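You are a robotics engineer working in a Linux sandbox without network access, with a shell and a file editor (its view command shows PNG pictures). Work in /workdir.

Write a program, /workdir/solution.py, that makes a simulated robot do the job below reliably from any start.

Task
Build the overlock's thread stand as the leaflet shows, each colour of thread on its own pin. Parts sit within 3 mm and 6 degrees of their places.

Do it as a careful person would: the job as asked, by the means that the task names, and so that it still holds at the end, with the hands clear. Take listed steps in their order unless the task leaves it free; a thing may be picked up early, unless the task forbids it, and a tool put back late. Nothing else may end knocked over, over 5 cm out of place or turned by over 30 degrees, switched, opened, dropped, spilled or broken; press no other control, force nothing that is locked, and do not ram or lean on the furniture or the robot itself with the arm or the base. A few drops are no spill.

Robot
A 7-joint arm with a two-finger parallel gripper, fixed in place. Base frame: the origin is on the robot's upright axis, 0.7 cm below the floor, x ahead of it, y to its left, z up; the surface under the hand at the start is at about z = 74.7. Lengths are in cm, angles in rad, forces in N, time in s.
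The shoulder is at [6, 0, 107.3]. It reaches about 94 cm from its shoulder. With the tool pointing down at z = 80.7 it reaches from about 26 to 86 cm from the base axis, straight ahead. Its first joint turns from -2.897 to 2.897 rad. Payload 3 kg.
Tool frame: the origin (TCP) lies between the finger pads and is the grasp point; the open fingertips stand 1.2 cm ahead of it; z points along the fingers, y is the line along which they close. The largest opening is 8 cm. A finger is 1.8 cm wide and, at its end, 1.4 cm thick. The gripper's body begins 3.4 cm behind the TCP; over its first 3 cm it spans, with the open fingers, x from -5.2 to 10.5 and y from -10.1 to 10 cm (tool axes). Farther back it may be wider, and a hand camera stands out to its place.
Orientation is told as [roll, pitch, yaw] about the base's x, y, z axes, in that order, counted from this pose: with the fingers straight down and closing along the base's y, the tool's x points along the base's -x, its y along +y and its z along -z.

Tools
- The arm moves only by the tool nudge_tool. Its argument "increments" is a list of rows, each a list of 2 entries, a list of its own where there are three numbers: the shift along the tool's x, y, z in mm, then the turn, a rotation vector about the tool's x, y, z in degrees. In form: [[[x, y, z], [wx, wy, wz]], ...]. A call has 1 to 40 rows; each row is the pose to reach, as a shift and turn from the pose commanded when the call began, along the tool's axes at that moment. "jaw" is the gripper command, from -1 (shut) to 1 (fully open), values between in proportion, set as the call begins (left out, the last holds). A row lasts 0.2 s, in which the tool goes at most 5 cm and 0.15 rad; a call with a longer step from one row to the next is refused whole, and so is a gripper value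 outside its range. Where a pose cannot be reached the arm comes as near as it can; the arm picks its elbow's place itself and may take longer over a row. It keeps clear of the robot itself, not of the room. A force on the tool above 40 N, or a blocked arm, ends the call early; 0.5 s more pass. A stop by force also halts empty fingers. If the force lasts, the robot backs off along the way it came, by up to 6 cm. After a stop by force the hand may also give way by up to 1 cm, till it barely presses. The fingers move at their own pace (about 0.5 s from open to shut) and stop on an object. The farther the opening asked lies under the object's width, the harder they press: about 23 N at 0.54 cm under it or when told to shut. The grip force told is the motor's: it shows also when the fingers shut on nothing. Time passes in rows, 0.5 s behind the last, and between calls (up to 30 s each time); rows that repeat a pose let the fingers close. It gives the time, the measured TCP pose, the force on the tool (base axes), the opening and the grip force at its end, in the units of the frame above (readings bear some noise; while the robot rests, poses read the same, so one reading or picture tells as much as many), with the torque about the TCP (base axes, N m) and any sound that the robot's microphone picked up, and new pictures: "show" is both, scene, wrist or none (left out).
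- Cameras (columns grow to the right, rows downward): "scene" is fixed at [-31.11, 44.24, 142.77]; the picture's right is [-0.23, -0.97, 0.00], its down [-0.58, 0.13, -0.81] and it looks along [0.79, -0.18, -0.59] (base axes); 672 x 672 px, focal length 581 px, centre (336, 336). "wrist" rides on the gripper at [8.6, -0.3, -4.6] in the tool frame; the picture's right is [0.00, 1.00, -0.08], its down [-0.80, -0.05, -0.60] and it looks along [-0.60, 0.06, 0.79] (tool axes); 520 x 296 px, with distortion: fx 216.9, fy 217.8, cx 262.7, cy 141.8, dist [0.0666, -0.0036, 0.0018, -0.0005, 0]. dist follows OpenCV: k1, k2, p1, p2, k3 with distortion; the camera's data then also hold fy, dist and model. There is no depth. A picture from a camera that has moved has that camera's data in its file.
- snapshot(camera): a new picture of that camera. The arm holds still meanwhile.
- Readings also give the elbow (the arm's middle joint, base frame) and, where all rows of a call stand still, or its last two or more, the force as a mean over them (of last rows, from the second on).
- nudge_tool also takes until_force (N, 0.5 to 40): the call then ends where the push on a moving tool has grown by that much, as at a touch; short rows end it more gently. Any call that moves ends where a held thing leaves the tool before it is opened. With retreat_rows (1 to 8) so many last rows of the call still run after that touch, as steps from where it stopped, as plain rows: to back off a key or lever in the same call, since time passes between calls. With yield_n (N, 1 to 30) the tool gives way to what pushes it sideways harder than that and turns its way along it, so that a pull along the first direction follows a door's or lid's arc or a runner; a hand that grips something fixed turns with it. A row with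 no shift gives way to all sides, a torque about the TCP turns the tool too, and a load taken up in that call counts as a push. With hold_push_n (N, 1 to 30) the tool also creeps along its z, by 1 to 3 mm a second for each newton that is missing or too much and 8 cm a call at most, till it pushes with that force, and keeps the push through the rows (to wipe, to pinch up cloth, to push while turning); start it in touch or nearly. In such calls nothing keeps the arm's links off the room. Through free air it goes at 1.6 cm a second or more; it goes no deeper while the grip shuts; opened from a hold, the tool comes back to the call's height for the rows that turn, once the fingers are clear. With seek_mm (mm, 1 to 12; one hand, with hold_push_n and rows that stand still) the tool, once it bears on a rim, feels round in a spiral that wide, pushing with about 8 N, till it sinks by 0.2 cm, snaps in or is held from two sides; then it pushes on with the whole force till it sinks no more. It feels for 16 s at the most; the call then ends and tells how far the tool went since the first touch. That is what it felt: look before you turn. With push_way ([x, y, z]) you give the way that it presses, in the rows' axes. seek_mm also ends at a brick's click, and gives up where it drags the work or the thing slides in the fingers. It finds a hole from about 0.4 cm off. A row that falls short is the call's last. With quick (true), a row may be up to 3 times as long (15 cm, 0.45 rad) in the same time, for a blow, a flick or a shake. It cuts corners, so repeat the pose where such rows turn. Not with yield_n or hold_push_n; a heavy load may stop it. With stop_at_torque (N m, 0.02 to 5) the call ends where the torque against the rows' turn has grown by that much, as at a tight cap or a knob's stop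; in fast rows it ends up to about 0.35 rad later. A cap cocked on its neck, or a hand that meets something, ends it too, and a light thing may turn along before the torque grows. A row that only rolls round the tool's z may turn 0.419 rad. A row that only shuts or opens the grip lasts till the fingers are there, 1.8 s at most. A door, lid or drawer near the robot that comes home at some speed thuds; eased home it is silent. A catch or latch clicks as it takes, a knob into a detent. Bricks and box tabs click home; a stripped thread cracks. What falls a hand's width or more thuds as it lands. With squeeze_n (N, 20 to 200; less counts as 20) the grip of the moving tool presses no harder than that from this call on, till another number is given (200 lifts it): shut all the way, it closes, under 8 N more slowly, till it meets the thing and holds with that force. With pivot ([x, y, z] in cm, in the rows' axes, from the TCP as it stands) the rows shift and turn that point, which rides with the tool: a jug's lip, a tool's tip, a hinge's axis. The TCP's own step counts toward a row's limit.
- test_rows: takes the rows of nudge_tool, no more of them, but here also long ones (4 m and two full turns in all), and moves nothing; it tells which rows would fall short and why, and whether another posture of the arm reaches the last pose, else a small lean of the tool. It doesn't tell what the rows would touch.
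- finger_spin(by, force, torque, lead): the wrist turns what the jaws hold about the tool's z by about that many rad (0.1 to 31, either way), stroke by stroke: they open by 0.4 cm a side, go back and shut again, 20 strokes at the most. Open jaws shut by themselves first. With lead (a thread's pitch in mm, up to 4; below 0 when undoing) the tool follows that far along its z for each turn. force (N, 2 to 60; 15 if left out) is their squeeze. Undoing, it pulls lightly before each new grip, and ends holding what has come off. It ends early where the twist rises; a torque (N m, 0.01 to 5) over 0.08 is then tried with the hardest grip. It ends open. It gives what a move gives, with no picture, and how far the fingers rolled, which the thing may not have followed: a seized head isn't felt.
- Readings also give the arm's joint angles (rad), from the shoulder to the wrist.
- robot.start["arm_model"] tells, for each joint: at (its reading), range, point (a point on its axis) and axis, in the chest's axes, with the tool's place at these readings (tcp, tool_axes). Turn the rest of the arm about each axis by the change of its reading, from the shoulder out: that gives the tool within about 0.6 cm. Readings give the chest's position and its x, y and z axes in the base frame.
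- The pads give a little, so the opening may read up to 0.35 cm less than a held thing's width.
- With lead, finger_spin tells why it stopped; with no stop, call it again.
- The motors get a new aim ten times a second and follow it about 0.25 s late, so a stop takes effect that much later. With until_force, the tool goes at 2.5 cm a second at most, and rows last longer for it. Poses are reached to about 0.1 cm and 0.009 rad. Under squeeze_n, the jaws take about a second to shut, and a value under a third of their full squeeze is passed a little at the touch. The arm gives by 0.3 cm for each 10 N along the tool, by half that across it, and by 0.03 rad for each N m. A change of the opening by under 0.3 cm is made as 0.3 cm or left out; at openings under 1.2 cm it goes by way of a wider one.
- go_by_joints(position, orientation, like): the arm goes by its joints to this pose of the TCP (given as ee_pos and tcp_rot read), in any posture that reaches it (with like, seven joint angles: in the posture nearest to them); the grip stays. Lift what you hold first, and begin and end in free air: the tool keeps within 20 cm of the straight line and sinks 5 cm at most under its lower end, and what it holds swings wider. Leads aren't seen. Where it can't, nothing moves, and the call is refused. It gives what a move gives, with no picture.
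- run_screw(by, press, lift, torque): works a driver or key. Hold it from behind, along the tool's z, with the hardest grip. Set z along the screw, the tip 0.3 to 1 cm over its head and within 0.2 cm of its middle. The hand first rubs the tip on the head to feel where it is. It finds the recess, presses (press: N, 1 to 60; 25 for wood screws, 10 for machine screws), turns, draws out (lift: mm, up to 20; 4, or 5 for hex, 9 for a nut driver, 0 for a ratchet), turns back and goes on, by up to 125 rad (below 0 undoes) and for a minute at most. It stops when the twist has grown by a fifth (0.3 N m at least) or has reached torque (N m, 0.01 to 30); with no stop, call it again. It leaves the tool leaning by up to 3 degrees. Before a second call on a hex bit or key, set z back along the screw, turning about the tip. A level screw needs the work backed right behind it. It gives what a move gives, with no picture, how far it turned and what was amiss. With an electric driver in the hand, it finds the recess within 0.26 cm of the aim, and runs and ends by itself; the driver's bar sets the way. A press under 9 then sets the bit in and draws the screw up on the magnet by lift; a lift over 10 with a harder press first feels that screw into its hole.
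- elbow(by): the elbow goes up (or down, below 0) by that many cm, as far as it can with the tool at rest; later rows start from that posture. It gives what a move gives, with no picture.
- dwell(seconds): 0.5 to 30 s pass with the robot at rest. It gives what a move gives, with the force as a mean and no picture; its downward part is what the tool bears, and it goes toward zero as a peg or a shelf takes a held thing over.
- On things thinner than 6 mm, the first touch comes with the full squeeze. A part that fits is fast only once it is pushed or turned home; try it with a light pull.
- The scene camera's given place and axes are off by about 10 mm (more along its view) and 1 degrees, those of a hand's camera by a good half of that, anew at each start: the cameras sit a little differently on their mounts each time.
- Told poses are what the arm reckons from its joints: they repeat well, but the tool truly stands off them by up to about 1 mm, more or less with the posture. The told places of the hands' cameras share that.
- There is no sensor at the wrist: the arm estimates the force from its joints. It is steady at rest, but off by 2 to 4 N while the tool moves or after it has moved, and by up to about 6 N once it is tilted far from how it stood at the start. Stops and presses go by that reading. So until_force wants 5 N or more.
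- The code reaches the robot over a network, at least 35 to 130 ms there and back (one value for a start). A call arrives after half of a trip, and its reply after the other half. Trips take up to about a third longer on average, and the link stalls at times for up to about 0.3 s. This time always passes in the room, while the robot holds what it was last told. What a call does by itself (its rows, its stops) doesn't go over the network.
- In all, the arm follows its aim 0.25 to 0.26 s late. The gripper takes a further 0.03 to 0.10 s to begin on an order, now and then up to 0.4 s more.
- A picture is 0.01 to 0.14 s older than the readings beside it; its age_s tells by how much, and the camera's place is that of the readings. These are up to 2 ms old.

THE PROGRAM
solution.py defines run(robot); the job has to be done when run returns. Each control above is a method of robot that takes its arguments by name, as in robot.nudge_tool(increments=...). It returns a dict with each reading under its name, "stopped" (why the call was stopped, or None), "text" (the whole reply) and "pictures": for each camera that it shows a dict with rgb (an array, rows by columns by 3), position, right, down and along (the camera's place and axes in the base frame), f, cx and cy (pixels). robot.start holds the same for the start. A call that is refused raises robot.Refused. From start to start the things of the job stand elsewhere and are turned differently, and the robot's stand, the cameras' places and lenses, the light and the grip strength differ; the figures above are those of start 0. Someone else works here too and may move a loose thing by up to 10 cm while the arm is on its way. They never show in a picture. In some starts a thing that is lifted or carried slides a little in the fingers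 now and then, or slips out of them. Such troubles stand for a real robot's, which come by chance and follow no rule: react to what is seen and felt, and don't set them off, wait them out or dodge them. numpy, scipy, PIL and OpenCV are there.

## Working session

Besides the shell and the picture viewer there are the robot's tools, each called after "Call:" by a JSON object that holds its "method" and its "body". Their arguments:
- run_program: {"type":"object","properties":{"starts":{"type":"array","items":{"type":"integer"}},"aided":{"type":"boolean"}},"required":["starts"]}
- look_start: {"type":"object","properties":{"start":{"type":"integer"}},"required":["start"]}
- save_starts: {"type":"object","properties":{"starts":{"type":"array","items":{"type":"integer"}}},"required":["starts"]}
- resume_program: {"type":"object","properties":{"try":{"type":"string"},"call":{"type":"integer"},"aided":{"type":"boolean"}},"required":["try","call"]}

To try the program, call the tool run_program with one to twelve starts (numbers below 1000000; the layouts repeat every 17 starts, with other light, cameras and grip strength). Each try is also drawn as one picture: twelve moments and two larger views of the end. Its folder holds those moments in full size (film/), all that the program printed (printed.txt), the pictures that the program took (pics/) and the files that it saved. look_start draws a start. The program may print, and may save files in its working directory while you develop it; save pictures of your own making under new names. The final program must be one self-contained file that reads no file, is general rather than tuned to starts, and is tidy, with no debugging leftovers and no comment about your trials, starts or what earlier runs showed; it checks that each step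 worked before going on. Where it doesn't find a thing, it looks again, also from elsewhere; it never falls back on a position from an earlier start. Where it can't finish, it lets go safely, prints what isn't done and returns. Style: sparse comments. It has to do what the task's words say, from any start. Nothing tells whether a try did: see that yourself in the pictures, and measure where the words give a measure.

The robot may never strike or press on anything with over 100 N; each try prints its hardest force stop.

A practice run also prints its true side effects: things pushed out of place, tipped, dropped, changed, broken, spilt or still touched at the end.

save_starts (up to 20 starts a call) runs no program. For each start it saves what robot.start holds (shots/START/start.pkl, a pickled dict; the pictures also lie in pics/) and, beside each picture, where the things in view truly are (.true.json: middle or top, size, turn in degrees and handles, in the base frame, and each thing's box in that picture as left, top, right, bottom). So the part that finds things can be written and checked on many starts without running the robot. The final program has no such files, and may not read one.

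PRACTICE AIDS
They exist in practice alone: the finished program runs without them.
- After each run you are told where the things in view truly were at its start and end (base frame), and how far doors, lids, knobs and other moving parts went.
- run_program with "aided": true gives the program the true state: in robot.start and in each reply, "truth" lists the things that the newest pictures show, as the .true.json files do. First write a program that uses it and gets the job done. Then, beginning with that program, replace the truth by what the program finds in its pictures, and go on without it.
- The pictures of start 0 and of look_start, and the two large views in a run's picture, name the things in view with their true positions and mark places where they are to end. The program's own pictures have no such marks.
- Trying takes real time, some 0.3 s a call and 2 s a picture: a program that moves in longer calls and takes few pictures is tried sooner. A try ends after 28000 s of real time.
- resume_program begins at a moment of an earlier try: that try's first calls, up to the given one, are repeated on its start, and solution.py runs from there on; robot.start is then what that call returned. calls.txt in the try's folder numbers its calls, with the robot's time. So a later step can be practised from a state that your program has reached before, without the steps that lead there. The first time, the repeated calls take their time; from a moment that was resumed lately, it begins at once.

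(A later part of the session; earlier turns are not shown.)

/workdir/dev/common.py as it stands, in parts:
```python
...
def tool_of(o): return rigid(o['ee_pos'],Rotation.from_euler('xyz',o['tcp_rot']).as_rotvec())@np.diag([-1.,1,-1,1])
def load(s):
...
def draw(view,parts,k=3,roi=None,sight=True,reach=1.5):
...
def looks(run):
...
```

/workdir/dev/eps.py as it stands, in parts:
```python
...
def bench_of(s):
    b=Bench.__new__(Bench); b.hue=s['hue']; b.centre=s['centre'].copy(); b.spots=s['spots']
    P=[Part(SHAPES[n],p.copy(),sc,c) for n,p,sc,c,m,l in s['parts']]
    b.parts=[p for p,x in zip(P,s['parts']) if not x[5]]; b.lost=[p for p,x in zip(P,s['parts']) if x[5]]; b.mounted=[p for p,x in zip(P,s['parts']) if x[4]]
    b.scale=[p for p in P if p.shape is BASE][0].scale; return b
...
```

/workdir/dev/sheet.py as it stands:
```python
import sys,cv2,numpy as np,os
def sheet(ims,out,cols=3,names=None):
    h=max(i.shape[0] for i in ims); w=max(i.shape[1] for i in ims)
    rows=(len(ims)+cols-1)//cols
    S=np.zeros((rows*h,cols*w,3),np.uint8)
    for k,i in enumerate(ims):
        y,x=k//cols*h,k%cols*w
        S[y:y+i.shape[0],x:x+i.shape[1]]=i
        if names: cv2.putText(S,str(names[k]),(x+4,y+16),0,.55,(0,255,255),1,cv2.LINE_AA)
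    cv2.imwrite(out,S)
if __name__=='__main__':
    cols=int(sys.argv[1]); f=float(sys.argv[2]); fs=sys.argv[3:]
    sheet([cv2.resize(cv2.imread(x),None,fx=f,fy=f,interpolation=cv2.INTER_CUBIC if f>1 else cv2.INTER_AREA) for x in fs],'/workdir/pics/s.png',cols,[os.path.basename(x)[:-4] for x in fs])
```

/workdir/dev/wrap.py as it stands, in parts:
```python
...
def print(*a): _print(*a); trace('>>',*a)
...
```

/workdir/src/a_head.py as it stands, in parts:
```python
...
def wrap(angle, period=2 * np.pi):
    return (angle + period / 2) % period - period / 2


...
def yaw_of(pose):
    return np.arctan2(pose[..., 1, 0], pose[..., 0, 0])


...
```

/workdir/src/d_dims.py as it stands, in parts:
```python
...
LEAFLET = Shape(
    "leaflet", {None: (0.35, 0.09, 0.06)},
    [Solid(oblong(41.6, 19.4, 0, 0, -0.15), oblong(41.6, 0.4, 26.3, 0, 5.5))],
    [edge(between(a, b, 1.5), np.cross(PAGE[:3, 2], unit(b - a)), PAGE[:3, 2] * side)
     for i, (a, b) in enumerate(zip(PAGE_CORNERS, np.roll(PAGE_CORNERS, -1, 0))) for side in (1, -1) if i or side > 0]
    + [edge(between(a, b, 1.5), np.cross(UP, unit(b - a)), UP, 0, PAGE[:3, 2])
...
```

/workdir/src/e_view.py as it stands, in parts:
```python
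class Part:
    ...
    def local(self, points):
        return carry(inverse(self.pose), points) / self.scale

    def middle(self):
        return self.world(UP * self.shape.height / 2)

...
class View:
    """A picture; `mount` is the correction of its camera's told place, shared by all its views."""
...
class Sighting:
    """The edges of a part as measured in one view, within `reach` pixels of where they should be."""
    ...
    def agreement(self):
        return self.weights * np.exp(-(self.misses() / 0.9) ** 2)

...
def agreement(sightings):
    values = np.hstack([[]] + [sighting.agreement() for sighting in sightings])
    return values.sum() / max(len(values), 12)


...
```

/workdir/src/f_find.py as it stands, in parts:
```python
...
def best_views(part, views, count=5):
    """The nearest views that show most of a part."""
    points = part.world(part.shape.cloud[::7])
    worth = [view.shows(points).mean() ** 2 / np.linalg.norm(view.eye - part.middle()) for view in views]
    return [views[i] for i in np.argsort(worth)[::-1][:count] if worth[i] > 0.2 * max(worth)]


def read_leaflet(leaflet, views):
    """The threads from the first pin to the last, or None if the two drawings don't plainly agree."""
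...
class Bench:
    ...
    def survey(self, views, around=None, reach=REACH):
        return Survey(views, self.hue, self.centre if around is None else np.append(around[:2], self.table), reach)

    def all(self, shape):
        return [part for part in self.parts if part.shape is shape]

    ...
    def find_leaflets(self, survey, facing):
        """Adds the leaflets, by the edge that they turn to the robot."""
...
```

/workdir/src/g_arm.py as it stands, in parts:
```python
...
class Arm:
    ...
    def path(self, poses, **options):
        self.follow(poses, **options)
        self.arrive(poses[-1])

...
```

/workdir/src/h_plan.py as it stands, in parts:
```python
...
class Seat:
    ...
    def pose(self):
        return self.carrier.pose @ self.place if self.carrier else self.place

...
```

Call:
{"method": "run_program", "body": {"starts": [52,53,54,55,56,49,50,57], "aided": true}}

```text
start 52: the program ran to its end; ended at 1310 s after 697 calls; force stops 0; side effects: stand mast was dropped, not set down; stand cone was dropped, not set down; stand cone was dropped, not set down; stand cone was dropped, not set down; picture: runs/019_start52/film.png
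truly, at the start (base frame, cm): thread stand base middle [52.6, 58.7, 79.4], turned -44.0 degrees; cone dish middle [21.6, 43.7, 75.4], turned 23.0 degrees; cone adapter middle [58.7, 38.4, 77.0], turned 172.0 degrees; overlock cone middle [71.5, 59.4, 80.0], turned 97.0 degrees; cone dish middle [33.4, 72.4, 75.4], turned -14.0 degrees; cone adapter middle [39.9, 32.9, 77.0], turned -155.0 degrees; overlock cone middle [44.9, 27.7, 80.0], turned -87.0 degrees; cone dish middle [30.9, 39.6, 75.4], turned 95.0 degrees; cone adapter middle [26.5, 50.1, 77.0], turned 28.0 degrees; overlock cone middle [68.2, 34.6, 80.0], turned -144.0 degrees; cone dish middle [19.9, 62.4, 75.4], turned 178.0 degrees; cone adapter middle [79.5, 25.2, 77.0], turned -52.0 degrees; overlock cone middle [58.5, 14.6, 80.0], turned -92.0 degrees; square mast middle [77.1, 43.3, 87.2], turned -151.0 degrees; thread guide arm middle [43.6, 49.7, 76.0], turned -36.0 degrees
truly, at the end (base frame, cm): thread stand base middle [52.6, 58.7, 79.4], turned -44.0 degrees; cone dish middle [42.1, 66.0, 76.9], turned 24.0 degrees; overlock cone middle [42.0, 65.9, 82.0], turned 132.0 degrees; cone dish middle [60.3, 48.4, 76.9], turned -171.0 degrees; overlock cone middle [48.3, 60.1, 82.0], turned -104.0 degrees; cone dish middle [48.2, 60.2, 76.9], turned 95.0 degrees; overlock cone middle [54.2, 54.3, 82.0], turned 142.0 degrees; cone dish middle [54.2, 54.3, 76.9], turned -75.0 degrees; overlock cone middle [60.3, 48.5, 82.0], turned -72.0 degrees; square mast middle [66.0, 53.4, 77.2], turned -14.0 degrees; thread guide arm middle [43.6, 49.7, 76.0], turned -36.0 degrees; leaflet middle [85.3, 65.7, 87.9], turned 141.0 degrees; mast block middle [77.3, 43.4, 76.4], turned -65.0 degrees;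 leaflet middle [47.8, 88.7, 87.9], turned -37.0 degrees
The leaflet shows: yellow, blue, red, white
The dish has slipped out.
The dish is not where it should be.
The dish is not where it should be.
The dish has slipped out.
The dish is not where it should be.
The adapter has slipped out.
The adapter is not where it should be.
Trying again, as there is no room to set the adapter down.
The yellow cone has slipped out.
The yellow cone is not where it should be.
The blue cone has slipped out.
The blue cone is not where it should be.
The white cone has slipped out.
The white cone is not where it should be.
The mast has slipped out.
The mast is not where it should be.
The mast has slipped out.
The mast is not where it should be.
The mast has slipped out.
The mast is not where it should be.
The mast is not where it should be.
Stopped, as the mast can't be reached. Not done: mast, guide arm.
The hand may not be clear, as the arm was held up.

start 53: the program ran to its end; ended at 1931 s after 935 calls; force stops 0; side effects: stand adapter on the floor; stand arm was dropped, not set down; stand mast was dropped, not set down; picture: runs/019_start53/film.png
truly, at the start (base frame, cm): thread stand base middle [79.0, -6.9, 78.0], turned -86.0 degrees; cone dish middle [53.4, -26.8, 74.4], turned -180.0 degrees; cone adapter middle [77.5, 12.3, 75.9], turned -168.0 degrees; overlock cone middle [79.1, -44.8, 78.6], turned 144.0 degrees; cone dish middle [77.0, 19.1, 74.4], turned 76.0 degrees; cone adapter middle [49.2, -36.8, 75.9], turned 113.0 degrees; overlock cone middle [57.0, -50.7, 78.6], turned -109.0 degrees; cone dish middle [57.1, 20.7, 74.4], turned -88.0 degrees; cone adapter middle [56.9, -6.8, 75.9], turned -61.0 degrees; overlock cone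 middle [58.2, -36.5, 78.6], turned -81.0 degrees; cone dish middle [54.9, 9.1, 74.4], turned 161.0 degrees; cone adapter middle [85.6, -27.6, 75.9], turned 159.0 degrees; overlock cone middle [45.1, -42.3, 78.6], turned -141.0 degrees; square mast middle [65.0, -31.3, 85.1], turned 107.0 degrees; thread guide arm middle [64.0, -7.0, 74.9], turned -104.0 degrees
truly, at the end (base frame, cm): thread stand base middle [79.0, -6.9, 78.0], turned -86.0 degrees; cone dish middle [77.4, -10.9, 75.8], turned -168.0 degrees; overlock cone middle [76.4, 4.4, 80.3], turned -107.0 degrees; cone dish middle [78.0, -18.5, 75.8], turned 83.0 degrees; cone adapter middle [36.0, -14.3, 1.2], turned -68.0 degrees; overlock cone middle [76.9, -3.2, 80.3], turned 9.0 degrees; cone dish middle [76.9, -3.3, 75.8], turned 53.0 degrees; overlock cone middle [77.4, -10.9, 80.3], turned 11.0 degrees; cone dish middle [76.3, 4.3, 75.8], turned 163.0 degrees; cone adapter middle [85.6, -27.6, 75.9], turned 159.0 degrees; overlock cone middle [78.0, -18.5, 80.3], turned 88.0 degrees; square mast middle [82.5, -6.6, 85.7], turned -176.0 degrees; thread guide arm middle [79.5, -6.9, 94.8], turned -86.0 degrees; leaflet middle [100.4, 8.0, 87.2], turned -96.0 degrees
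The leaflet shows: yellow, red, blue, white
The dish has slipped out.
The dish is not where it should be.
The dish is not where it should be.
The adapter has slipped out.
The adapter is not where it should be.
The adapter has slipped out.
The adapter is not where it should be.
The blue cone has slipped out.
The blue cone is not where it should be.
The red cone has slipped out.
The red cone is not where it should be.
The blue cone is not where it should be.
The yellow cone has slipped out.
The yellow cone is not where it should be.
The red cone is not where it should be.
The mast is not where it should be.
The mast has slipped out.
The mast is not where it should be.
The mast has slipped out.
The mast is not where it should be.
The mast has slipped out.
The mast is not where it should be.
The guide arm has slipped out.
The guide arm is not where it should be.
The thread stand is built.
The hand may not be clear, as the arm was held up.

start 54: the program ran to its end; ended at 1259 s after 652 calls; force stops 0; side effects: stand mast was dropped, not set down; picture: runs/019_start54/film.png
truly, at the start (base frame, cm): thread stand base middle [54.4, 35.8, 77.4], turned -53.0 degrees; cone dish middle [20.4, 30.8, 73.7], turned 143.0 degrees; cone adapter middle [45.4, 8.9, 75.2], turned -119.0 degrees; overlock cone middle [68.5, 0.0, 77.9], turned 104.0 degrees; cone dish middle [34.6, 20.8, 73.7], turned 115.0 degrees; cone adapter middle [27.0, 43.3, 75.2], turned -40.0 degrees; overlock cone middle [55.3, -3.0, 77.9], turned 56.0 degrees; cone dish middle [37.4, 51.2, 73.7], turned 76.0 degrees; cone adapter middle [34.2, 35.5, 75.2], turned 178.0 degrees; overlock cone middle [74.5, -12.6, 77.9], turned -120.0 degrees; cone dish middle [11.6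, 42.3, 73.7], turned -42.0 degrees; cone adapter middle [60.9, 2.3, 75.2], turned -29.0 degrees; overlock cone middle [41.8, 15.2, 77.9], turned 105.0 degrees; square mast middle [74.1, 17.6, 84.4], turned 43.0 degrees; thread guide arm middle [49.8, 20.4, 74.2], turned -44.0 degrees; leaflet middle [59.2, 60.8, 86.8], turned -52.0 degrees
truly, at the end (base frame, cm): thread stand base middle [54.4, 35.9, 77.4], turned -53.0 degrees; cone dish middle [59.9, 25.6, 75.1], turned 154.0 degrees; overlock cone middle [45.9, 44.0, 79.7], turned 111.0 degrees; cone dish middle [55.2, 31.7, 75.1], turned -148.0 degrees; overlock cone middle [50.7, 37.8, 79.7], turned 79.0 degrees; cone dish middle [50.6, 37.8, 75.1], turned -118.0 degrees; overlock cone middle [55.2, 31.8, 79.7], turned -8.0 degrees; cone dish middle [45.9, 43.9, 75.1], turned -35.0 degrees; overlock cone middle [59.9, 25.6, 79.7], turned -55.0 degrees; square mast middle [75.1, 18.6, 84.4], turned 41.0 degrees; thread guide arm middle [49.7, 20.3, 74.2], turned -43.0 degrees
The leaflet shows: yellow, blue, red, white
The dish has slipped out.
The dish is not where it should be.
The dish has slipped out.
The dish is not where it should be.
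The adapter has slipped out.
The adapter is not where it should be.
The adapter has slipped out.
The adapter is not where it should be.
The white cone has slipped out.
The white cone is not where it should be.
The blue cone has slipped out.
The blue cone is not where it should be.
The blue cone has slipped out.
The blue cone is not where it should be.
The white cone is not where it should be.
The mast has slipped out.
The mast is not where it should be.
Stopped, as the mast is nowhere to be seen. Not done: mast, guide arm.

start 55: the program ran to its end; ended at 128 s after 66 calls; force stops 0; side effects: none; picture: runs/019_start55/film.png
truly, at the start (base frame, cm): thread stand base middle [45.9, 65.7, 77.5], turned -52.0 degrees; cone dish middle [23.4, 49.3, 73.9], turned 18.0 degrees; cone adapter middle [21.8, 60.7, 75.3], turned 173.0 degrees; overlock cone middle [64.3, 20.4, 78.0], turned -130.0 degrees; cone dish middle [13.6, 51.9, 73.9], turned 14.0 degrees; cone adapter middle [23.8, 66.0, 75.3], turned 45.0 degrees; overlock cone middle [56.0, 42.9, 78.0], turned 47.0 degrees; cone dish middle [5.0, 66.8, 73.9], turned 61.0 degrees; cone adapter middle [36.2, 44.2, 75.3], turned 14.0 degrees; overlock cone middle [59.8, 31.4, 78.0], turned -76.0 degrees; cone dish middle [25.8, 79.2, 73.9], turned 76.0 degrees; cone adapter middle [71.3, 47.2, 75.3], turned -142.0 degrees; overlock cone middle [49.3, 30.5, 78.0], turned 70.0 degrees; square mast middle [68.1, 56.7, 84.6], turned -14.0 degrees; thread guide arm middle [38.7, 52.3, 74.4], turned -27.0 degrees
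truly, at the end (base frame, cm): thread stand base middle [45.9, 65.7, 77.5], turned -52.0 degrees; cone dish middle [23.4, 49.3, 73.9], turned 18.0 degrees; cone adapter middle [21.8, 60.7, 75.3], turned 173.0 degrees; overlock cone middle [64.3, 20.4, 78.0], turned -130.0 degrees; cone dish middle [13.6, 51.9, 73.9], turned 14.0 degrees; cone adapter middle [23.8, 66.0, 75.3], turned 45.0 degrees; overlock cone middle [56.0, 42.9, 78.0], turned 47.0 degrees; cone dish middle [5.0, 66.8, 73.9], turned 61.0 degrees; cone adapter middle [36.2, 44.2, 75.3], turned 14.0 degrees; overlock cone middle [59.8, 31.4, 78.0], turned -76.0 degrees; cone dish middle [25.8, 79.2, 73.9], turned 76.0 degrees; cone adapter middle [71.3, 47.2, 75.3], turned -142.0 degrees; overlock cone middle [49.3, 30.5, 78.0], turned 70.0 degrees; square mast middle [68.1, 56.7, 84.6], turned -14.0 degrees; thread guide arm middle [38.7, 52.3, 74.4], turned -27.0 degrees; leaflet middle [80.0, 71.9, 86.2], turned 144.0 degrees
Stopped, as the leaflet can't be read. Not done: dishes, adapters, cones, mast, guide arm.

start 56: the program ran to its end; ended at 1611 s after 797 calls; force stops 0; side effects: stand adapter on the floor; stand cone was dropped, not set down; stand arm was dropped, not set down; stand mast was dropped, not set down; picture: runs/019_start56/film.png
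truly, at the start (base frame, cm): thread stand base middle [70.2, 29.4, 78.0], turned -65.0 degrees; cone dish middle [51.1, 40.7, 74.2], turned 66.0 degrees; cone adapter middle [41.1, 52.8, 75.7], turned 165.0 degrees; overlock cone middle [86.3, -16.3, 78.6], turned -124.0 degrees; cone dish middle [34.9, 40.3, 74.2], turned -36.0 degrees; cone adapter middle [32.1, 51.3, 75.7], turned 90.0 degrees; overlock cone middle [43.3, 18.4, 78.6], turned -30.0 degrees; cone dish middle [40.2, 25.7, 74.2], turned 6.0 degrees; cone adapter middle [70.8, -0.1, 75.7], turned -26.0 degrees; overlock cone middle [90.4, 7.8, 78.6], turned 59.0 degrees; cone dish middle [54.9, 55.6, 74.2], turned -50.0 degrees; cone adapter middle [50.3, 32.4, 75.7], turned 17.0 degrees; overlock cone middle [58.5, 0.0, 78.6], turned 113.0 degrees; square mast middle [80.1, 5.3, 85.6], turned 142.0 degrees; thread guide arm middle [61.6, 17.0, 74.7], turned -38.0 degrees
truly, at the end (base frame, cm): thread stand base middle [70.3, 29.4, 78.0], turned -65.0 degrees; cone dish middle [63.3, 39.6, 75.6], turned 62.0 degrees; cone adapter middle [19.2, -27.1, 1.0], turned 35.0 degrees; overlock cone middle [63.3, 39.7, 80.5], turned -125.0 degrees; cone dish middle [66.8, 32.2, 75.6], turned -127.0 degrees; overlock cone middle [66.8, 32.3, 80.5], turned 55.0 degrees; cone dish middle [70.2, 24.9, 75.6], turned 2.0 degrees; overlock cone middle [70.4, 24.9, 80.5], turned 128.0 degrees; cone dish middle [73.7, 17.5, 75.6], turned 168.0 degrees; overlock cone middle [73.8, 17.5, 80.5], turned 32.0 degrees; square mast middle [73.9, 31.1, 86.2], turned 115.0 degrees; thread guide arm middle [60.6, 24.6, 77.8], turned -154.0 degrees
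The leaflet shows: yellow, blue, red, white
The dish is not where it should be.
The dish has slipped out.
The dish is not where it should be.
The dish has slipped out.
The dish is not where it should be.
The dish has slipped out.
The dish is not where it should be.
The adapter has slipped out.
The adapter is not where it should be.
The white cone has slipped out.
The white cone is not where it should be.
The white cone has slipped out.
The white cone is not where it should be.
The mast has slipped out.
The mast is not where it should be.
The mast has slipped out.
The mast is not where it should be.
The mast has slipped out.
The mast is not where it should be.
The guide arm has slipped out.
The guide arm is not where it should be.
Stopped, as the guide arm is nowhere to be seen. Not done: guide arm.

start 49: the program ran to its end; ended at 1492 s after 722 calls; force stops 0; side effects: stand mast on the floor; stand mast was dropped, not set down; picture: runs/019_start49/film.png
truly, at the start (base frame, cm): thread stand base middle [52.6, 59.8, 77.5], turned -25.0 degrees; cone dish middle [23.9, 75.4, 74.1], turned 177.0 degrees; cone adapter middle [31.6, 48.3, 75.5], turned 45.0 degrees; overlock cone middle [49.7, 31.0, 78.0], turned -56.0 degrees; cone dish middle [28.2, 64.5, 74.1], turned -165.0 degrees; cone adapter middle [59.9, 37.9, 75.5], turned -147.0 degrees; overlock cone middle [81.2, 44.2, 78.0], turned -46.0 degrees; cone dish middle [21.7, 54.6, 74.1], turned -25.0 degrees; cone adapter middle [50.0, 18.4, 75.5], turned 146.0 degrees; overlock cone middle [59.4, 28.1, 78.0], turned 57.0 degrees; cone dish middle [24.5, 40.3, 74.1], turned 90.0 degrees; cone adapter middle [59.3, 13.7, 75.5], turned 37.0 degrees; overlock cone middle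 [36.1, 41.7, 78.0], turned 99.0 degrees; square mast middle [66.1, 32.4, 84.2], turned 120.0 degrees; thread guide arm middle [46.6, 48.6, 74.5], turned -29.0 degrees
truly, at the end (base frame, cm): thread stand base middle [52.6, 59.8, 77.5], turned -25.0 degrees; overlock cone middle [41.9, 62.9, 79.7], turned -145.0 degrees; cone dish middle [55.1, 56.6, 75.4], turned -159.0 degrees; overlock cone middle [48.5, 59.8, 79.7], turned -56.0 degrees; cone dish middle [48.6, 59.7, 75.4], turned -20.0 degrees; cone dish middle [42.0, 62.8, 75.4], turned 95.0 degrees; square mast middle [24.2, -11.1, 0.2], turned 169.0 degrees; thread guide arm middle [21.5, 52.6, 74.5], turned -16.0 degrees
The leaflet shows: yellow, blue, red, white
The dish has slipped out.
The dish is not where it should be.
The dish has slipped out.
The dish is not where it should be.
The adapter has slipped out.
The adapter is not where it should be.
The adapter is not where it should be.
The red cone has slipped out.
The red cone is not where it should be.
The red cone has slipped out.
The red cone is not where it should be.
The mast has slipped out.
The mast is not where it should be.
The mast has slipped out.
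The mast is not where it should be.
Stopped, as the mast is nowhere to be seen. Not done: mast, guide arm.

start 50: the program ran to its end; ended at 1887 s after 943 calls; force stops 0; side effects: stand cone was dropped, not set down; stand mast was dropped, not set down; stand cone was dropped, not set down; stand arm was dropped, not set down; picture: runs/019_start50/film.png
truly, at the start (base frame, cm): thread stand base middle [58.6, 35.9, 77.6], turned -52.0 degrees; cone dish middle [23.3, 29.3, 73.6], turned 90.0 degrees; cone adapter middle [45.5, 51.4, 75.3], turned -45.0 degrees; overlock cone middle [71.6, -2.6, 78.2], turned 128.0 degrees; cone dish middle [35.1, 41.1, 73.6], turned 158.0 degrees; cone adapter middle [28.5, 48.1, 75.3], turned -15.0 degrees; overlock cone middle [79.4, 27.4, 78.2], turned 71.0 degrees; cone dish middle [38.5, 52.6, 73.6], turned -76.0 degrees; cone adapter middle [59.9, 9.2, 75.3], turned 66.0 degrees; overlock cone middle [48.9, 11.0, 78.2], turned 51.0 degrees; cone dish middle [32.4, 60.0, 73.6], turned -64.0 degrees; cone adapter middle [40.5, 23.1, 75.3], turned 21.0 degrees; overlock cone middle [87.3, 3.0, 78.2], turned 113.0 degrees; square mast middle [76.3, 10.7, 85.3], turned -56.0 degrees; thread guide arm middle [46.6, 27.9, 74.2], turned -48.0 degrees
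truly, at the end (base frame, cm): thread stand base middle [58.6, 35.9, 77.6], turned -52.0 degrees; cone dish middle [59.6, 31.4, 75.1], turned 125.0 degrees; overlock cone middle [49.2, 44.6, 80.1], turned 109.0 degrees; cone dish middle [64.8, 24.8, 75.1], turned -151.0 degrees; cone adapter middle [54.4, 38.0, 77.2], turned 115.0 degrees; overlock cone middle [75.9, 38.8, 75.4], turned -167.0 degrees; cone dish middle [54.4, 38.0, 75.1], turned -83.0 degrees; overlock cone middle [59.4, 31.5, 80.1], turned 44.0 degrees; cone dish middle [49.2, 44.6, 75.1], turned -71.0 degrees; overlock cone middle [64.8, 24.9, 80.1], turned 166.0 degrees; square mast middle [61.6, 38.4, 86.0], turned 128.0 degrees; thread guide arm middle [59.0, 36.4, 95.9], turned -52.0 degrees
The leaflet shows: yellow, red, blue, white
The dish has slipped out.
The dish is not where it should be.
The adapter has slipped out.
The adapter is not where it should be.
The adapter has slipped out.
The adapter is not where it should be.
The adapter is not where it should be.
Trying again, as there is no room to set the adapter down.
The yellow cone has slipped out.
The yellow cone is not where it should be.
The red cone has slipped out.
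The red cone is not where it should be.
The red cone has slipped out.
The red cone is not where it should be.
The red cone is not where it should be.
The mast has slipped out.
The mast is not where it should be.
The mast has slipped out.
The mast is not where it should be.
The mast has slipped out.
The mast is not where it should be.
The mast is not where it should be.
The mast is not where it should be.
The mast has slipped out.
The mast is not where it should be.
The guide arm has slipped out.
The guide arm is not where it should be.
The thread stand is built.

start 57: the program ran to its end; ended at 2043 s after 995 calls; force stops 0; side effects: stand mast was dropped, not set down; stand arm was dropped, not set down; stand cone was dropped, not set down; stand cone was dropped, not set down; picture: runs/019_start57/film.png
truly, at the start (base frame, cm): thread stand base middle [51.8, 43.5, 78.9], turned -43.0 degrees; cone dish middle [20.7, 66.9, 75.2], turned -149.0 degrees; cone adapter middle [34.6, 17.5, 76.7], turned 26.0 degrees; overlock cone middle [25.6, 33.6, 79.5], turned -136.0 degrees; cone dish middle [5.8, 52.5, 75.2], turned -9.0 degrees; cone adapter middle [33.8, 46.0, 76.7], turned -4.0 degrees; overlock cone middle [44.7, 24.2, 79.5], turned -90.0 degrees; cone dish middle [28.3, 55.0, 75.2], turned 52.0 degrees; cone adapter middle [66.9, 4.6, 76.7], turned -140.0 degrees; overlock cone middle [58.3, 9.7, 79.5], turned -16.0 degrees; cone dish middle [40.5, 71.9, 75.2], turned 127.0 degrees; cone adapter middle [55.1, -1.5, 76.7], turned 63.0 degrees; overlock cone middle [73.7, 31.9, 79.5], turned 97.0 degrees; square mast middle [68.3, 21.8, 86.2], turned 65.0 degrees; thread guide arm middle [45.0, 34.0, 75.7], turned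 -31.0 degrees
truly, at the end (base frame, cm): thread stand base middle [51.8, 43.5, 78.9], turned -43.0 degrees; cone dish middle [47.7, 44.8, 76.6], turned 174.0 degrees; overlock cone middle [41.9, 50.4, 81.3], turned -135.0 degrees; cone dish middle [41.9, 50.2, 76.6], turned -8.0 degrees; overlock cone middle [47.6, 44.8, 81.3], turned -7.0 degrees; cone dish middle [42.1, 40.8, 75.2], turned 26.0 degrees; overlock cone middle [53.4, 39.5, 81.3], turned 135.0 degrees; cone dish middle [53.4, 39.4, 76.6], turned -111.0 degrees; overlock cone middle [59.2, 34.1, 80.9], turned 10.0 degrees; square mast middle [54.4, 46.2, 86.8], turned 137.0 degrees; thread guide arm middle [52.3, 44.0, 96.2], turned -43.0 degrees
The leaflet shows: yellow, red, blue, white
The dish has slipped out.
The dish is not where it should be.
The adapter has slipped out.
The adapter is not where it should be.
The adapter has slipped out.
The adapter is not where it should be.
The adapter is not where it should be.
The adapter is not where it should be.
The red cone has slipped out.
The red cone is not where it should be.
The white cone has slipped out.
The white cone is not where it should be.
The white cone has slipped out.
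The white cone is not where it should be.
The mast has slipped out.
The mast is not where it should be.
The mast has slipped out.
The mast is not where it should be.
The mast has slipped out.
The mast is not where it should be.
The guide arm has slipped out.
The guide arm is not where it should be.
The thread stand is built.
```

```bash
cd /workdir/dev && cat > /tmp/t7.py <<'EOF'
import sys; sys.path.insert(0,'/workdir/dev')
from common import *
K=list(looks('019_start55')); print([k.i for k in K])
k=K[-1]
for p in k.parts:
    if p.shape is LEAFLET: print(p.pose[:3,3],np.degrees(yaw_of(p.pose)).round(),round(p.scale,2),p.local(np.array([6,0,107.])))
st,L=pickle.load(open('/workdir/runs/019_start55/log.pkl','rb'))
print({(tuple(t['centre']),t['yaw']) for n,kk,o in L if o.get('pictures') for t in o['truth'] if t['name']=='leaflet'})
m=k.s['mount']
V=[(i+1,View(o['pictures']['wrist'],m,tool_of(o),o['gripper_width'])) for i,(n,kk,o) in enumerate(L) if o.get('pictures')]
V=V[5:9]+V[-5:]
sheet([draw(v,[p for p in k.parts if p.shape is LEAFLET],1.2) for i,v in V],'/workdir/pics/s.png',3,[str(i) for i,v in V])
EOF
python /tmp/t7.py
```

```text
[51, 53, 55, 57, 59, 61, 63, 65]
[42.315 95.063 73.372] -37.0 0.95 [  29.633 -102.537   35.271]
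[80.79  72.392 73.372] -36.0 1.1 [-16.536 -93.605  30.71 ]
{((42.9, 94.9, 86.2), -37.0)}
```

View /workdir/pics/s.png

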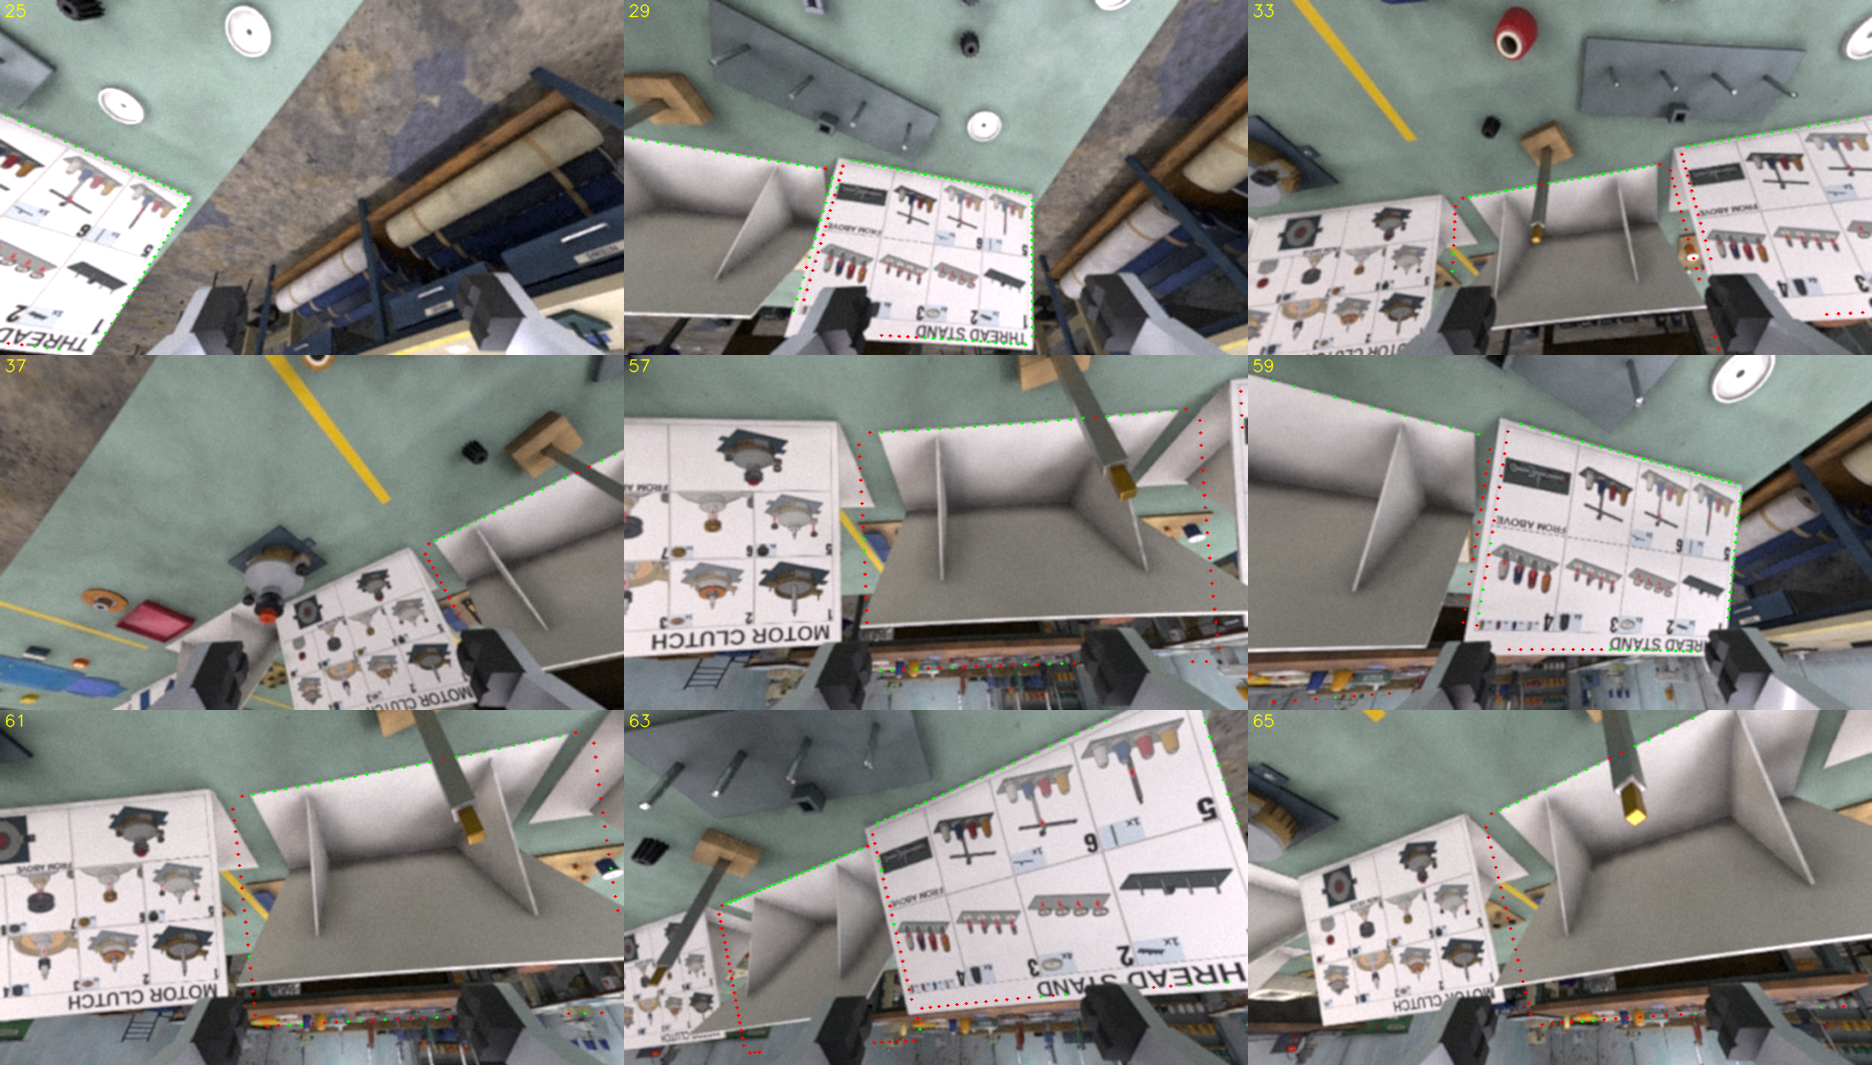

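```bash
cd /workdir/dev && cat sweeps.py | head -30; du -sh ../runs; df -h /workdir | tail -1; cat > mksweeps.py <<'EOF'
# keeps the looks up to the first pick of each run in sw/
from common import *
import os
os.makedirs('/workdir/sw',exist_ok=True)
for d in sorted(glob.glob('/workdir/runs/0[1-9]*')):
    r=os.path.basename(d); out=f'/workdir/sw/{r}.pkl'
    if r<'013' or os.path.exists(out) or not os.path.exists(d+'/states.pkl'): continue
    st,L=pickle.load(open(d+'/log.pkl','rb')); S=pickle.load(open(d+'/states.pkl','rb'))
    n=next((i for i,(c,k,o) in enumerate(L) if 'jaw' in k),len(L))
    P=[o for c,k,o in L[:n] if not isinstance(o,str) and o.get('pictures')]
    T={(tuple(t['centre']),t['yaw'],tuple(t['size'])) for o in [st]+[o for c,k,o in L if not isinstance(o,str) and o.get('pictures')] for t in o.get('truth',()) if t['name']=='leaflet'}
    s=[s for i,s in S.items() if s]
    pickle.dump(dict(start=st,looks=P,leaf=T,s=s[min(3,len(s)-1)] if s else None),open(out,'wb')); print(r,len(P),T)
EOF
python mksweeps.py | cut -c1-200
```

```text
from common import *
import os
def store(run):
    st,L=pickle.load(open(f'/workdir/runs/{run}/log.pkl','rb'))
    O=[o for n,k,o in L[:70] if not isinstance(o,str) and o['pictures']][:12]
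    if len(O)<12: return
    tr=list(st.get('truth',[]))
    for o in O:
        for x in o.get('truth',[]):
            if not any(y['name']==x['name'] and np.abs(np.array(x['centre'])-y['centre']).max()<1 for y in tr): tr.append(x)
    os.makedirs('/workdir/dev/sweeps',exist_ok=True); pickle.dump((st,O,tr),open(f'/workdir/dev/sweeps/{run.split("start")[1]}.pkl','wb'))
def sweep(n,err=None,dz=0):
    st,O,tr=pickle.load(open(f'/workdir/dev/sweeps/{n}.pkl','rb')); mount=np.eye(4)
    views=[View(o['pictures']['wrist'],mount,tool_of(o),o['gripper_width']) for o in O]
    if err is not None:
        for v in views: v.told=v.told@err
    scene=st["pictures"]["scene"]; eye,along=np.array(scene["position"]),np.array(scene["along"]); centre=eye+along*(TABLE_GUESS+dz-eye[2])/along[2]
    return views,centre,tr
ALL=sorted(int(os.path.basename(f)[:-4]) for f in glob.glob('/workdir/dev/sweeps/*.pkl'))
if __name__=='__main__':
    for r in sys.argv[1:]: store(r)
4.9G	../runs
/dev/vda        252G  7.1G   75G   9% /
013_start20 15 {((92.3, 30.8, 86.8), 128.0, (42.9, 19.7, 27.1)), ((59.2, 60.8, 86.8), -52.0, (42.9, 19.7, 27.1))}
013_start22 15 {((74.8, 59.2, 87.5), -54.0, (43.9, 20.1, 27.7))}
013_start25 15 {((86.4, 67.5, 86.7), 144.0, (40.1, 18.4, 25.3)), ((48.4, 91.7, 86.7), -34.0, (40.1, 18.4, 25.3))}
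013_start29 4 set()
013_start31 15 {((36.4, 81.5, 88.3), -30.0, (43.5, 20.0, 27.5))}
013_start32 39 {((48.8, 83.7, 86.0), -38.0, (39.3, 18.0, 24.8)), ((85.8, 63.9, 86.0), 142.0, (39.3, 18.0, 24.8))}
016_start20 15 {((92.3, 30.8, 86.8), 128.0, (42.9, 19.7, 27.1)), ((59.2, 60.8, 86.8), -52.0, (42.9, 19.7, 27.1))}
016_start21 15 {((42.9, 94.9, 86.2), -37.0, (40.7, 18.7, 25.7))}
016_start22 15 {((74.8, 59.2, 87.5), -54.0, (43.9, 20.1, 27.7))}
016_start23 15 {((85.4, 46.2, 87.0), 133.0, (39.1, 17.9, 24.7)), ((58.5, 77.5, 87.0), -46.0, (39.1, 17.9, 24.7))}
016_start24 15 {((38.4, 88.4, 87.4), -33.0, (39.6, 18.2, 25.0))}
016_start25 15 {((86.4, 67.5, 86.7), 144.0, (40.1, 18.4, 25.3)), ((48.4, 91.7, 86.7), -34.0, (40.1, 18.4, 25.3))}
016_start27 15 {((108.1, 22.3, 85.9), 123.0, (39.0, 17.9, 24.6)), ((81.6, 57.4, 85.9), -63.0, (39.0, 17.9, 24.6))}
016_start29 15 {((22.3, 96.8, 86.4), -35.0, (41.1, 18.8, 26.0)), ((62.4, 77.6, 86.4), 148.0, (41.1, 18.8, 26.0))}
017_start14 15 {((36.4, 81.6, 88.3), -30.0, (43.5, 20.0, 27.5)), ((36.4, 81.5, 88.3), -30.0, (43.5, 20.0, 27.5))}
017_start26 15 {((79.1, 52.8, 86.9), -56.0, (40.0, 18.4, 25.3))}
017_start28 15 {((78.3, 58.0, 86.1), 142.0, (41.1, 18.9, 26.0)), ((40.5, 79.8, 86.1), -36.0, (41.1, 18.9, 26.0))}
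017_start30 15 {((61.5, 67.0, 85.8), -48.0, (38.8, 17.8, 24.5))}
017_start33 15 {((57.8, 65.0, 86.6), -45.0, (42.6, 19.5, 26.9)), ((94.0, 38.9, 86.6), 135.0, (42.6, 19.5, 26.9))}
017_start34 16 {((60.2, 61.1, 87.8), -50.0, (41.6, 19.1, 26.3)), ((60.1, 61.1, 87.8), -50.0, (41.6, 19.1, 26.3)), ((93.9, 32.0, 87.8), 130.0, (41.6, 19.1, 26.3))}
017_start35 15 {((47.8, 88.7, 87.9), -37.0, (41.3, 19.0, 26.1)), ((85.3, 65.7, 87.9), 141.0, (41.3, 19.0, 26.1))}
017_start36 15 {((91.9, -80.7, 87.2), -94.0, (42.2, 19.3, 26.6)), ((100.4, 8.0, 87.2), -96.0, (42.2, 19.3, 26.6)), ((101.1, -36.3, 87.2), 83.0, (42.2, 19.3, 26.6))}
018_start40 15 {((85.4, 46.2, 87.0), 133.0, (39.1, 17.9, 24.7)), ((58.5, 77.5, 87.0), -46.0, (39.1, 17.9, 24.7))}
018_start41 15 {((38.4, 88.4, 87.4), -33.0, (39.6, 18.2, 25.0))}
018_start42 15 {((86.4, 67.5, 86.7), 144.0, (40.1, 18.4, 25.3)), ((48.4, 91.7, 86.7), -34.0, (40.1, 18.4, 25.3))}
018_start43 15 {((79.0, 52.9, 86.9), -56.0, (40.0, 18.4, 25.3))}
018_start44 15 {((108.1, 22.3, 85.9), 123.0, (39.0, 17.9, 24.6)), ((81.6, 57.4, 85.9), -63.0, (39.0, 17.9, 24.6))}
018_start45 15 {((40.5, 79.8, 86.1), -36.0, (41.1, 18.9, 26.0))}
018_start46 15 {((22.3, 96.8, 86.4), -35.0, (41.1, 18.8, 26.0))}
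018_start47 15 {((61.5, 67.0, 85.8), -48.0, (38.8, 17.8, 24.5))}
018_start48 15 {((36.4, 81.5, 88.3), -30.0, (43.5, 20.0, 27.5))}
018_start49 15 {((48.8, 83.7, 86.0), -38.0, (39.3, 18.0, 24.8)), ((85.8, 63.9, 86.0), 142.0, (39.3, 18.0, 24.8))}
018_start50 15 {((57.8, 65.0, 86.6), -45.0, (42.6, 19.5, 26.9)), ((94.0, 38.9, 86.6), 135.0, (42.6, 19.5, 26.9))}
018_start51 15 {((60.1, 61.1, 87.8), -50.0, (41.6, 19.1, 26.3)), ((93.9, 32.0, 87.8), 130.0, (41.6, 19.1, 26.3))}
019_start49 15 {((48.8, 83.7, 86.0), -38.0, (39.3, 18.0, 24.8)), ((85.8, 63.9, 86.0), 142.0, (39.3, 18.0, 24.8))}
019_start50 15 {((57.8, 65.0, 86.6), -45.0, (42.6, 19.5, 26.9)), ((94.0, 38.9, 86.6), 135.0, (42.6, 19.5, 26.9))}
019_start52 15 {((47.8, 88.7, 87.9), -37.0, (41.3, 19.0, 26.1)), ((85.3, 65.7, 87.9), 141.0, (41.3, 19.0, 26.1))}
019_start53 15 {((100.4, 8.0, 87.2), -96.0, (42.2, 19.3, 26.6)), ((101.1, -36.3, 87.2), 83.0, (42.2, 19.3, 26.6))}
019_start54 15 {((59.2, 60.8, 86.8), -52.0, (42.9, 19.7, 27.1))}
019_start55 20 {((42.9, 94.9, 86.2), -37.0, (40.7, 18.7, 25.7))}
019_start56 15 {((74.8, 59.2, 87.5), -54.0, (43.9, 20.1, 27.7))}
019_start57 15 {((85.4, 46.2, 87.0), 133.0, (39.1, 17.9, 24.7)), ((58.5, 77.5, 87.0), -46.0, (39.1, 17.9, 24.7))}
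```

```bash
cd /workdir/dev && cat > leaftest.py <<'EOF'
from eps import *
fs=[f for f in sorted(glob.glob('/workdir/sw/*.pkl'))]; TR=collections.defaultdict(dict)
D={f:pickle.load(open(f,'rb')) for f in fs}
for f,d in D.items():
    for c,y,s in d['leaf']: TR[int(f[:-4].split('start')[1])%17][(round(c[1]/10),y)]=(np.array(c),y,s[0]/41.6)
k,n=map(int,sys.argv[1:3])
for f in fs[k::n]:
    d=D[f]
    if d['s'] is None or (len(sys.argv)>3 and not any(a in f for a in sys.argv[3:])): continue
    b=bench_of(d['s']); b.parts=[p for p in b.parts if p.shape is not LEAFLET]; m=d['s']['mount']
    V=[View(o['pictures']['wrist'],m,tool_of(o),o['gripper_width']) for o in d['looks']]
    t0=time.time(); b.find_leaflets(b.survey(V[:12]),np.arctan2(b.centre[1],b.centre[0]-6)-np.pi/2); out=[]; bad=False
    F=b.all(LEAFLET)
    for c,y,s in TR[int(f[:-4].split('start')[1])%17].values():
        if np.hypot(*c[:2])>118: continue
        p=min(F,key=lambda p:np.linalg.norm(p.middle()-c)); e=np.linalg.norm((p.middle()-c)[:2]); a=wrap(np.degrees(yaw_of(p.pose))-y,360)
        out.append(f"[{e:.1f} {a:.0f} {p.scale-s:.3f} c{agreement([Sighting(p,v,b.parts,1.5) for v in best_views(p,V[:12],6)]):.2f}]"); bad|=e>.7 or abs(a)>2 or abs(p.scale-s)>.015
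    r=[read_leaflet(p,V[:15]) for p in F]
    if bad or not any(r) or len(sys.argv)>3: print(f[12:-4],len(F),*out,[''.join(c[0] for c in x) for x in r if x],f'{time.time()-t0:.0f}s',flush=True)
EOF
(python leaftest.py 0 2 > /tmp/o1.txt 2>&1 & python leaftest.py 1 2 > /tmp/o2.txt 2>&1; wait); sort /tmp/o1.txt /tmp/o2.txt
```

```text
013_start20 3 [2.0 -179 -0.123 c0.58] [0.1 1 -0.001 c0.87] ['ybrw'] 4s
016_start20 3 [1.9 -180 -0.122 c0.63] [0.1 0 -0.000 c0.85] ['ybrw'] 5s
016_start24 2 [0.5 -1 -0.003 c0.67] [] 5s
017_start34 3 [1.1 -0 -0.048 c0.59] [0.5 180 0.037 c0.53] ['wybr'] 6s
```

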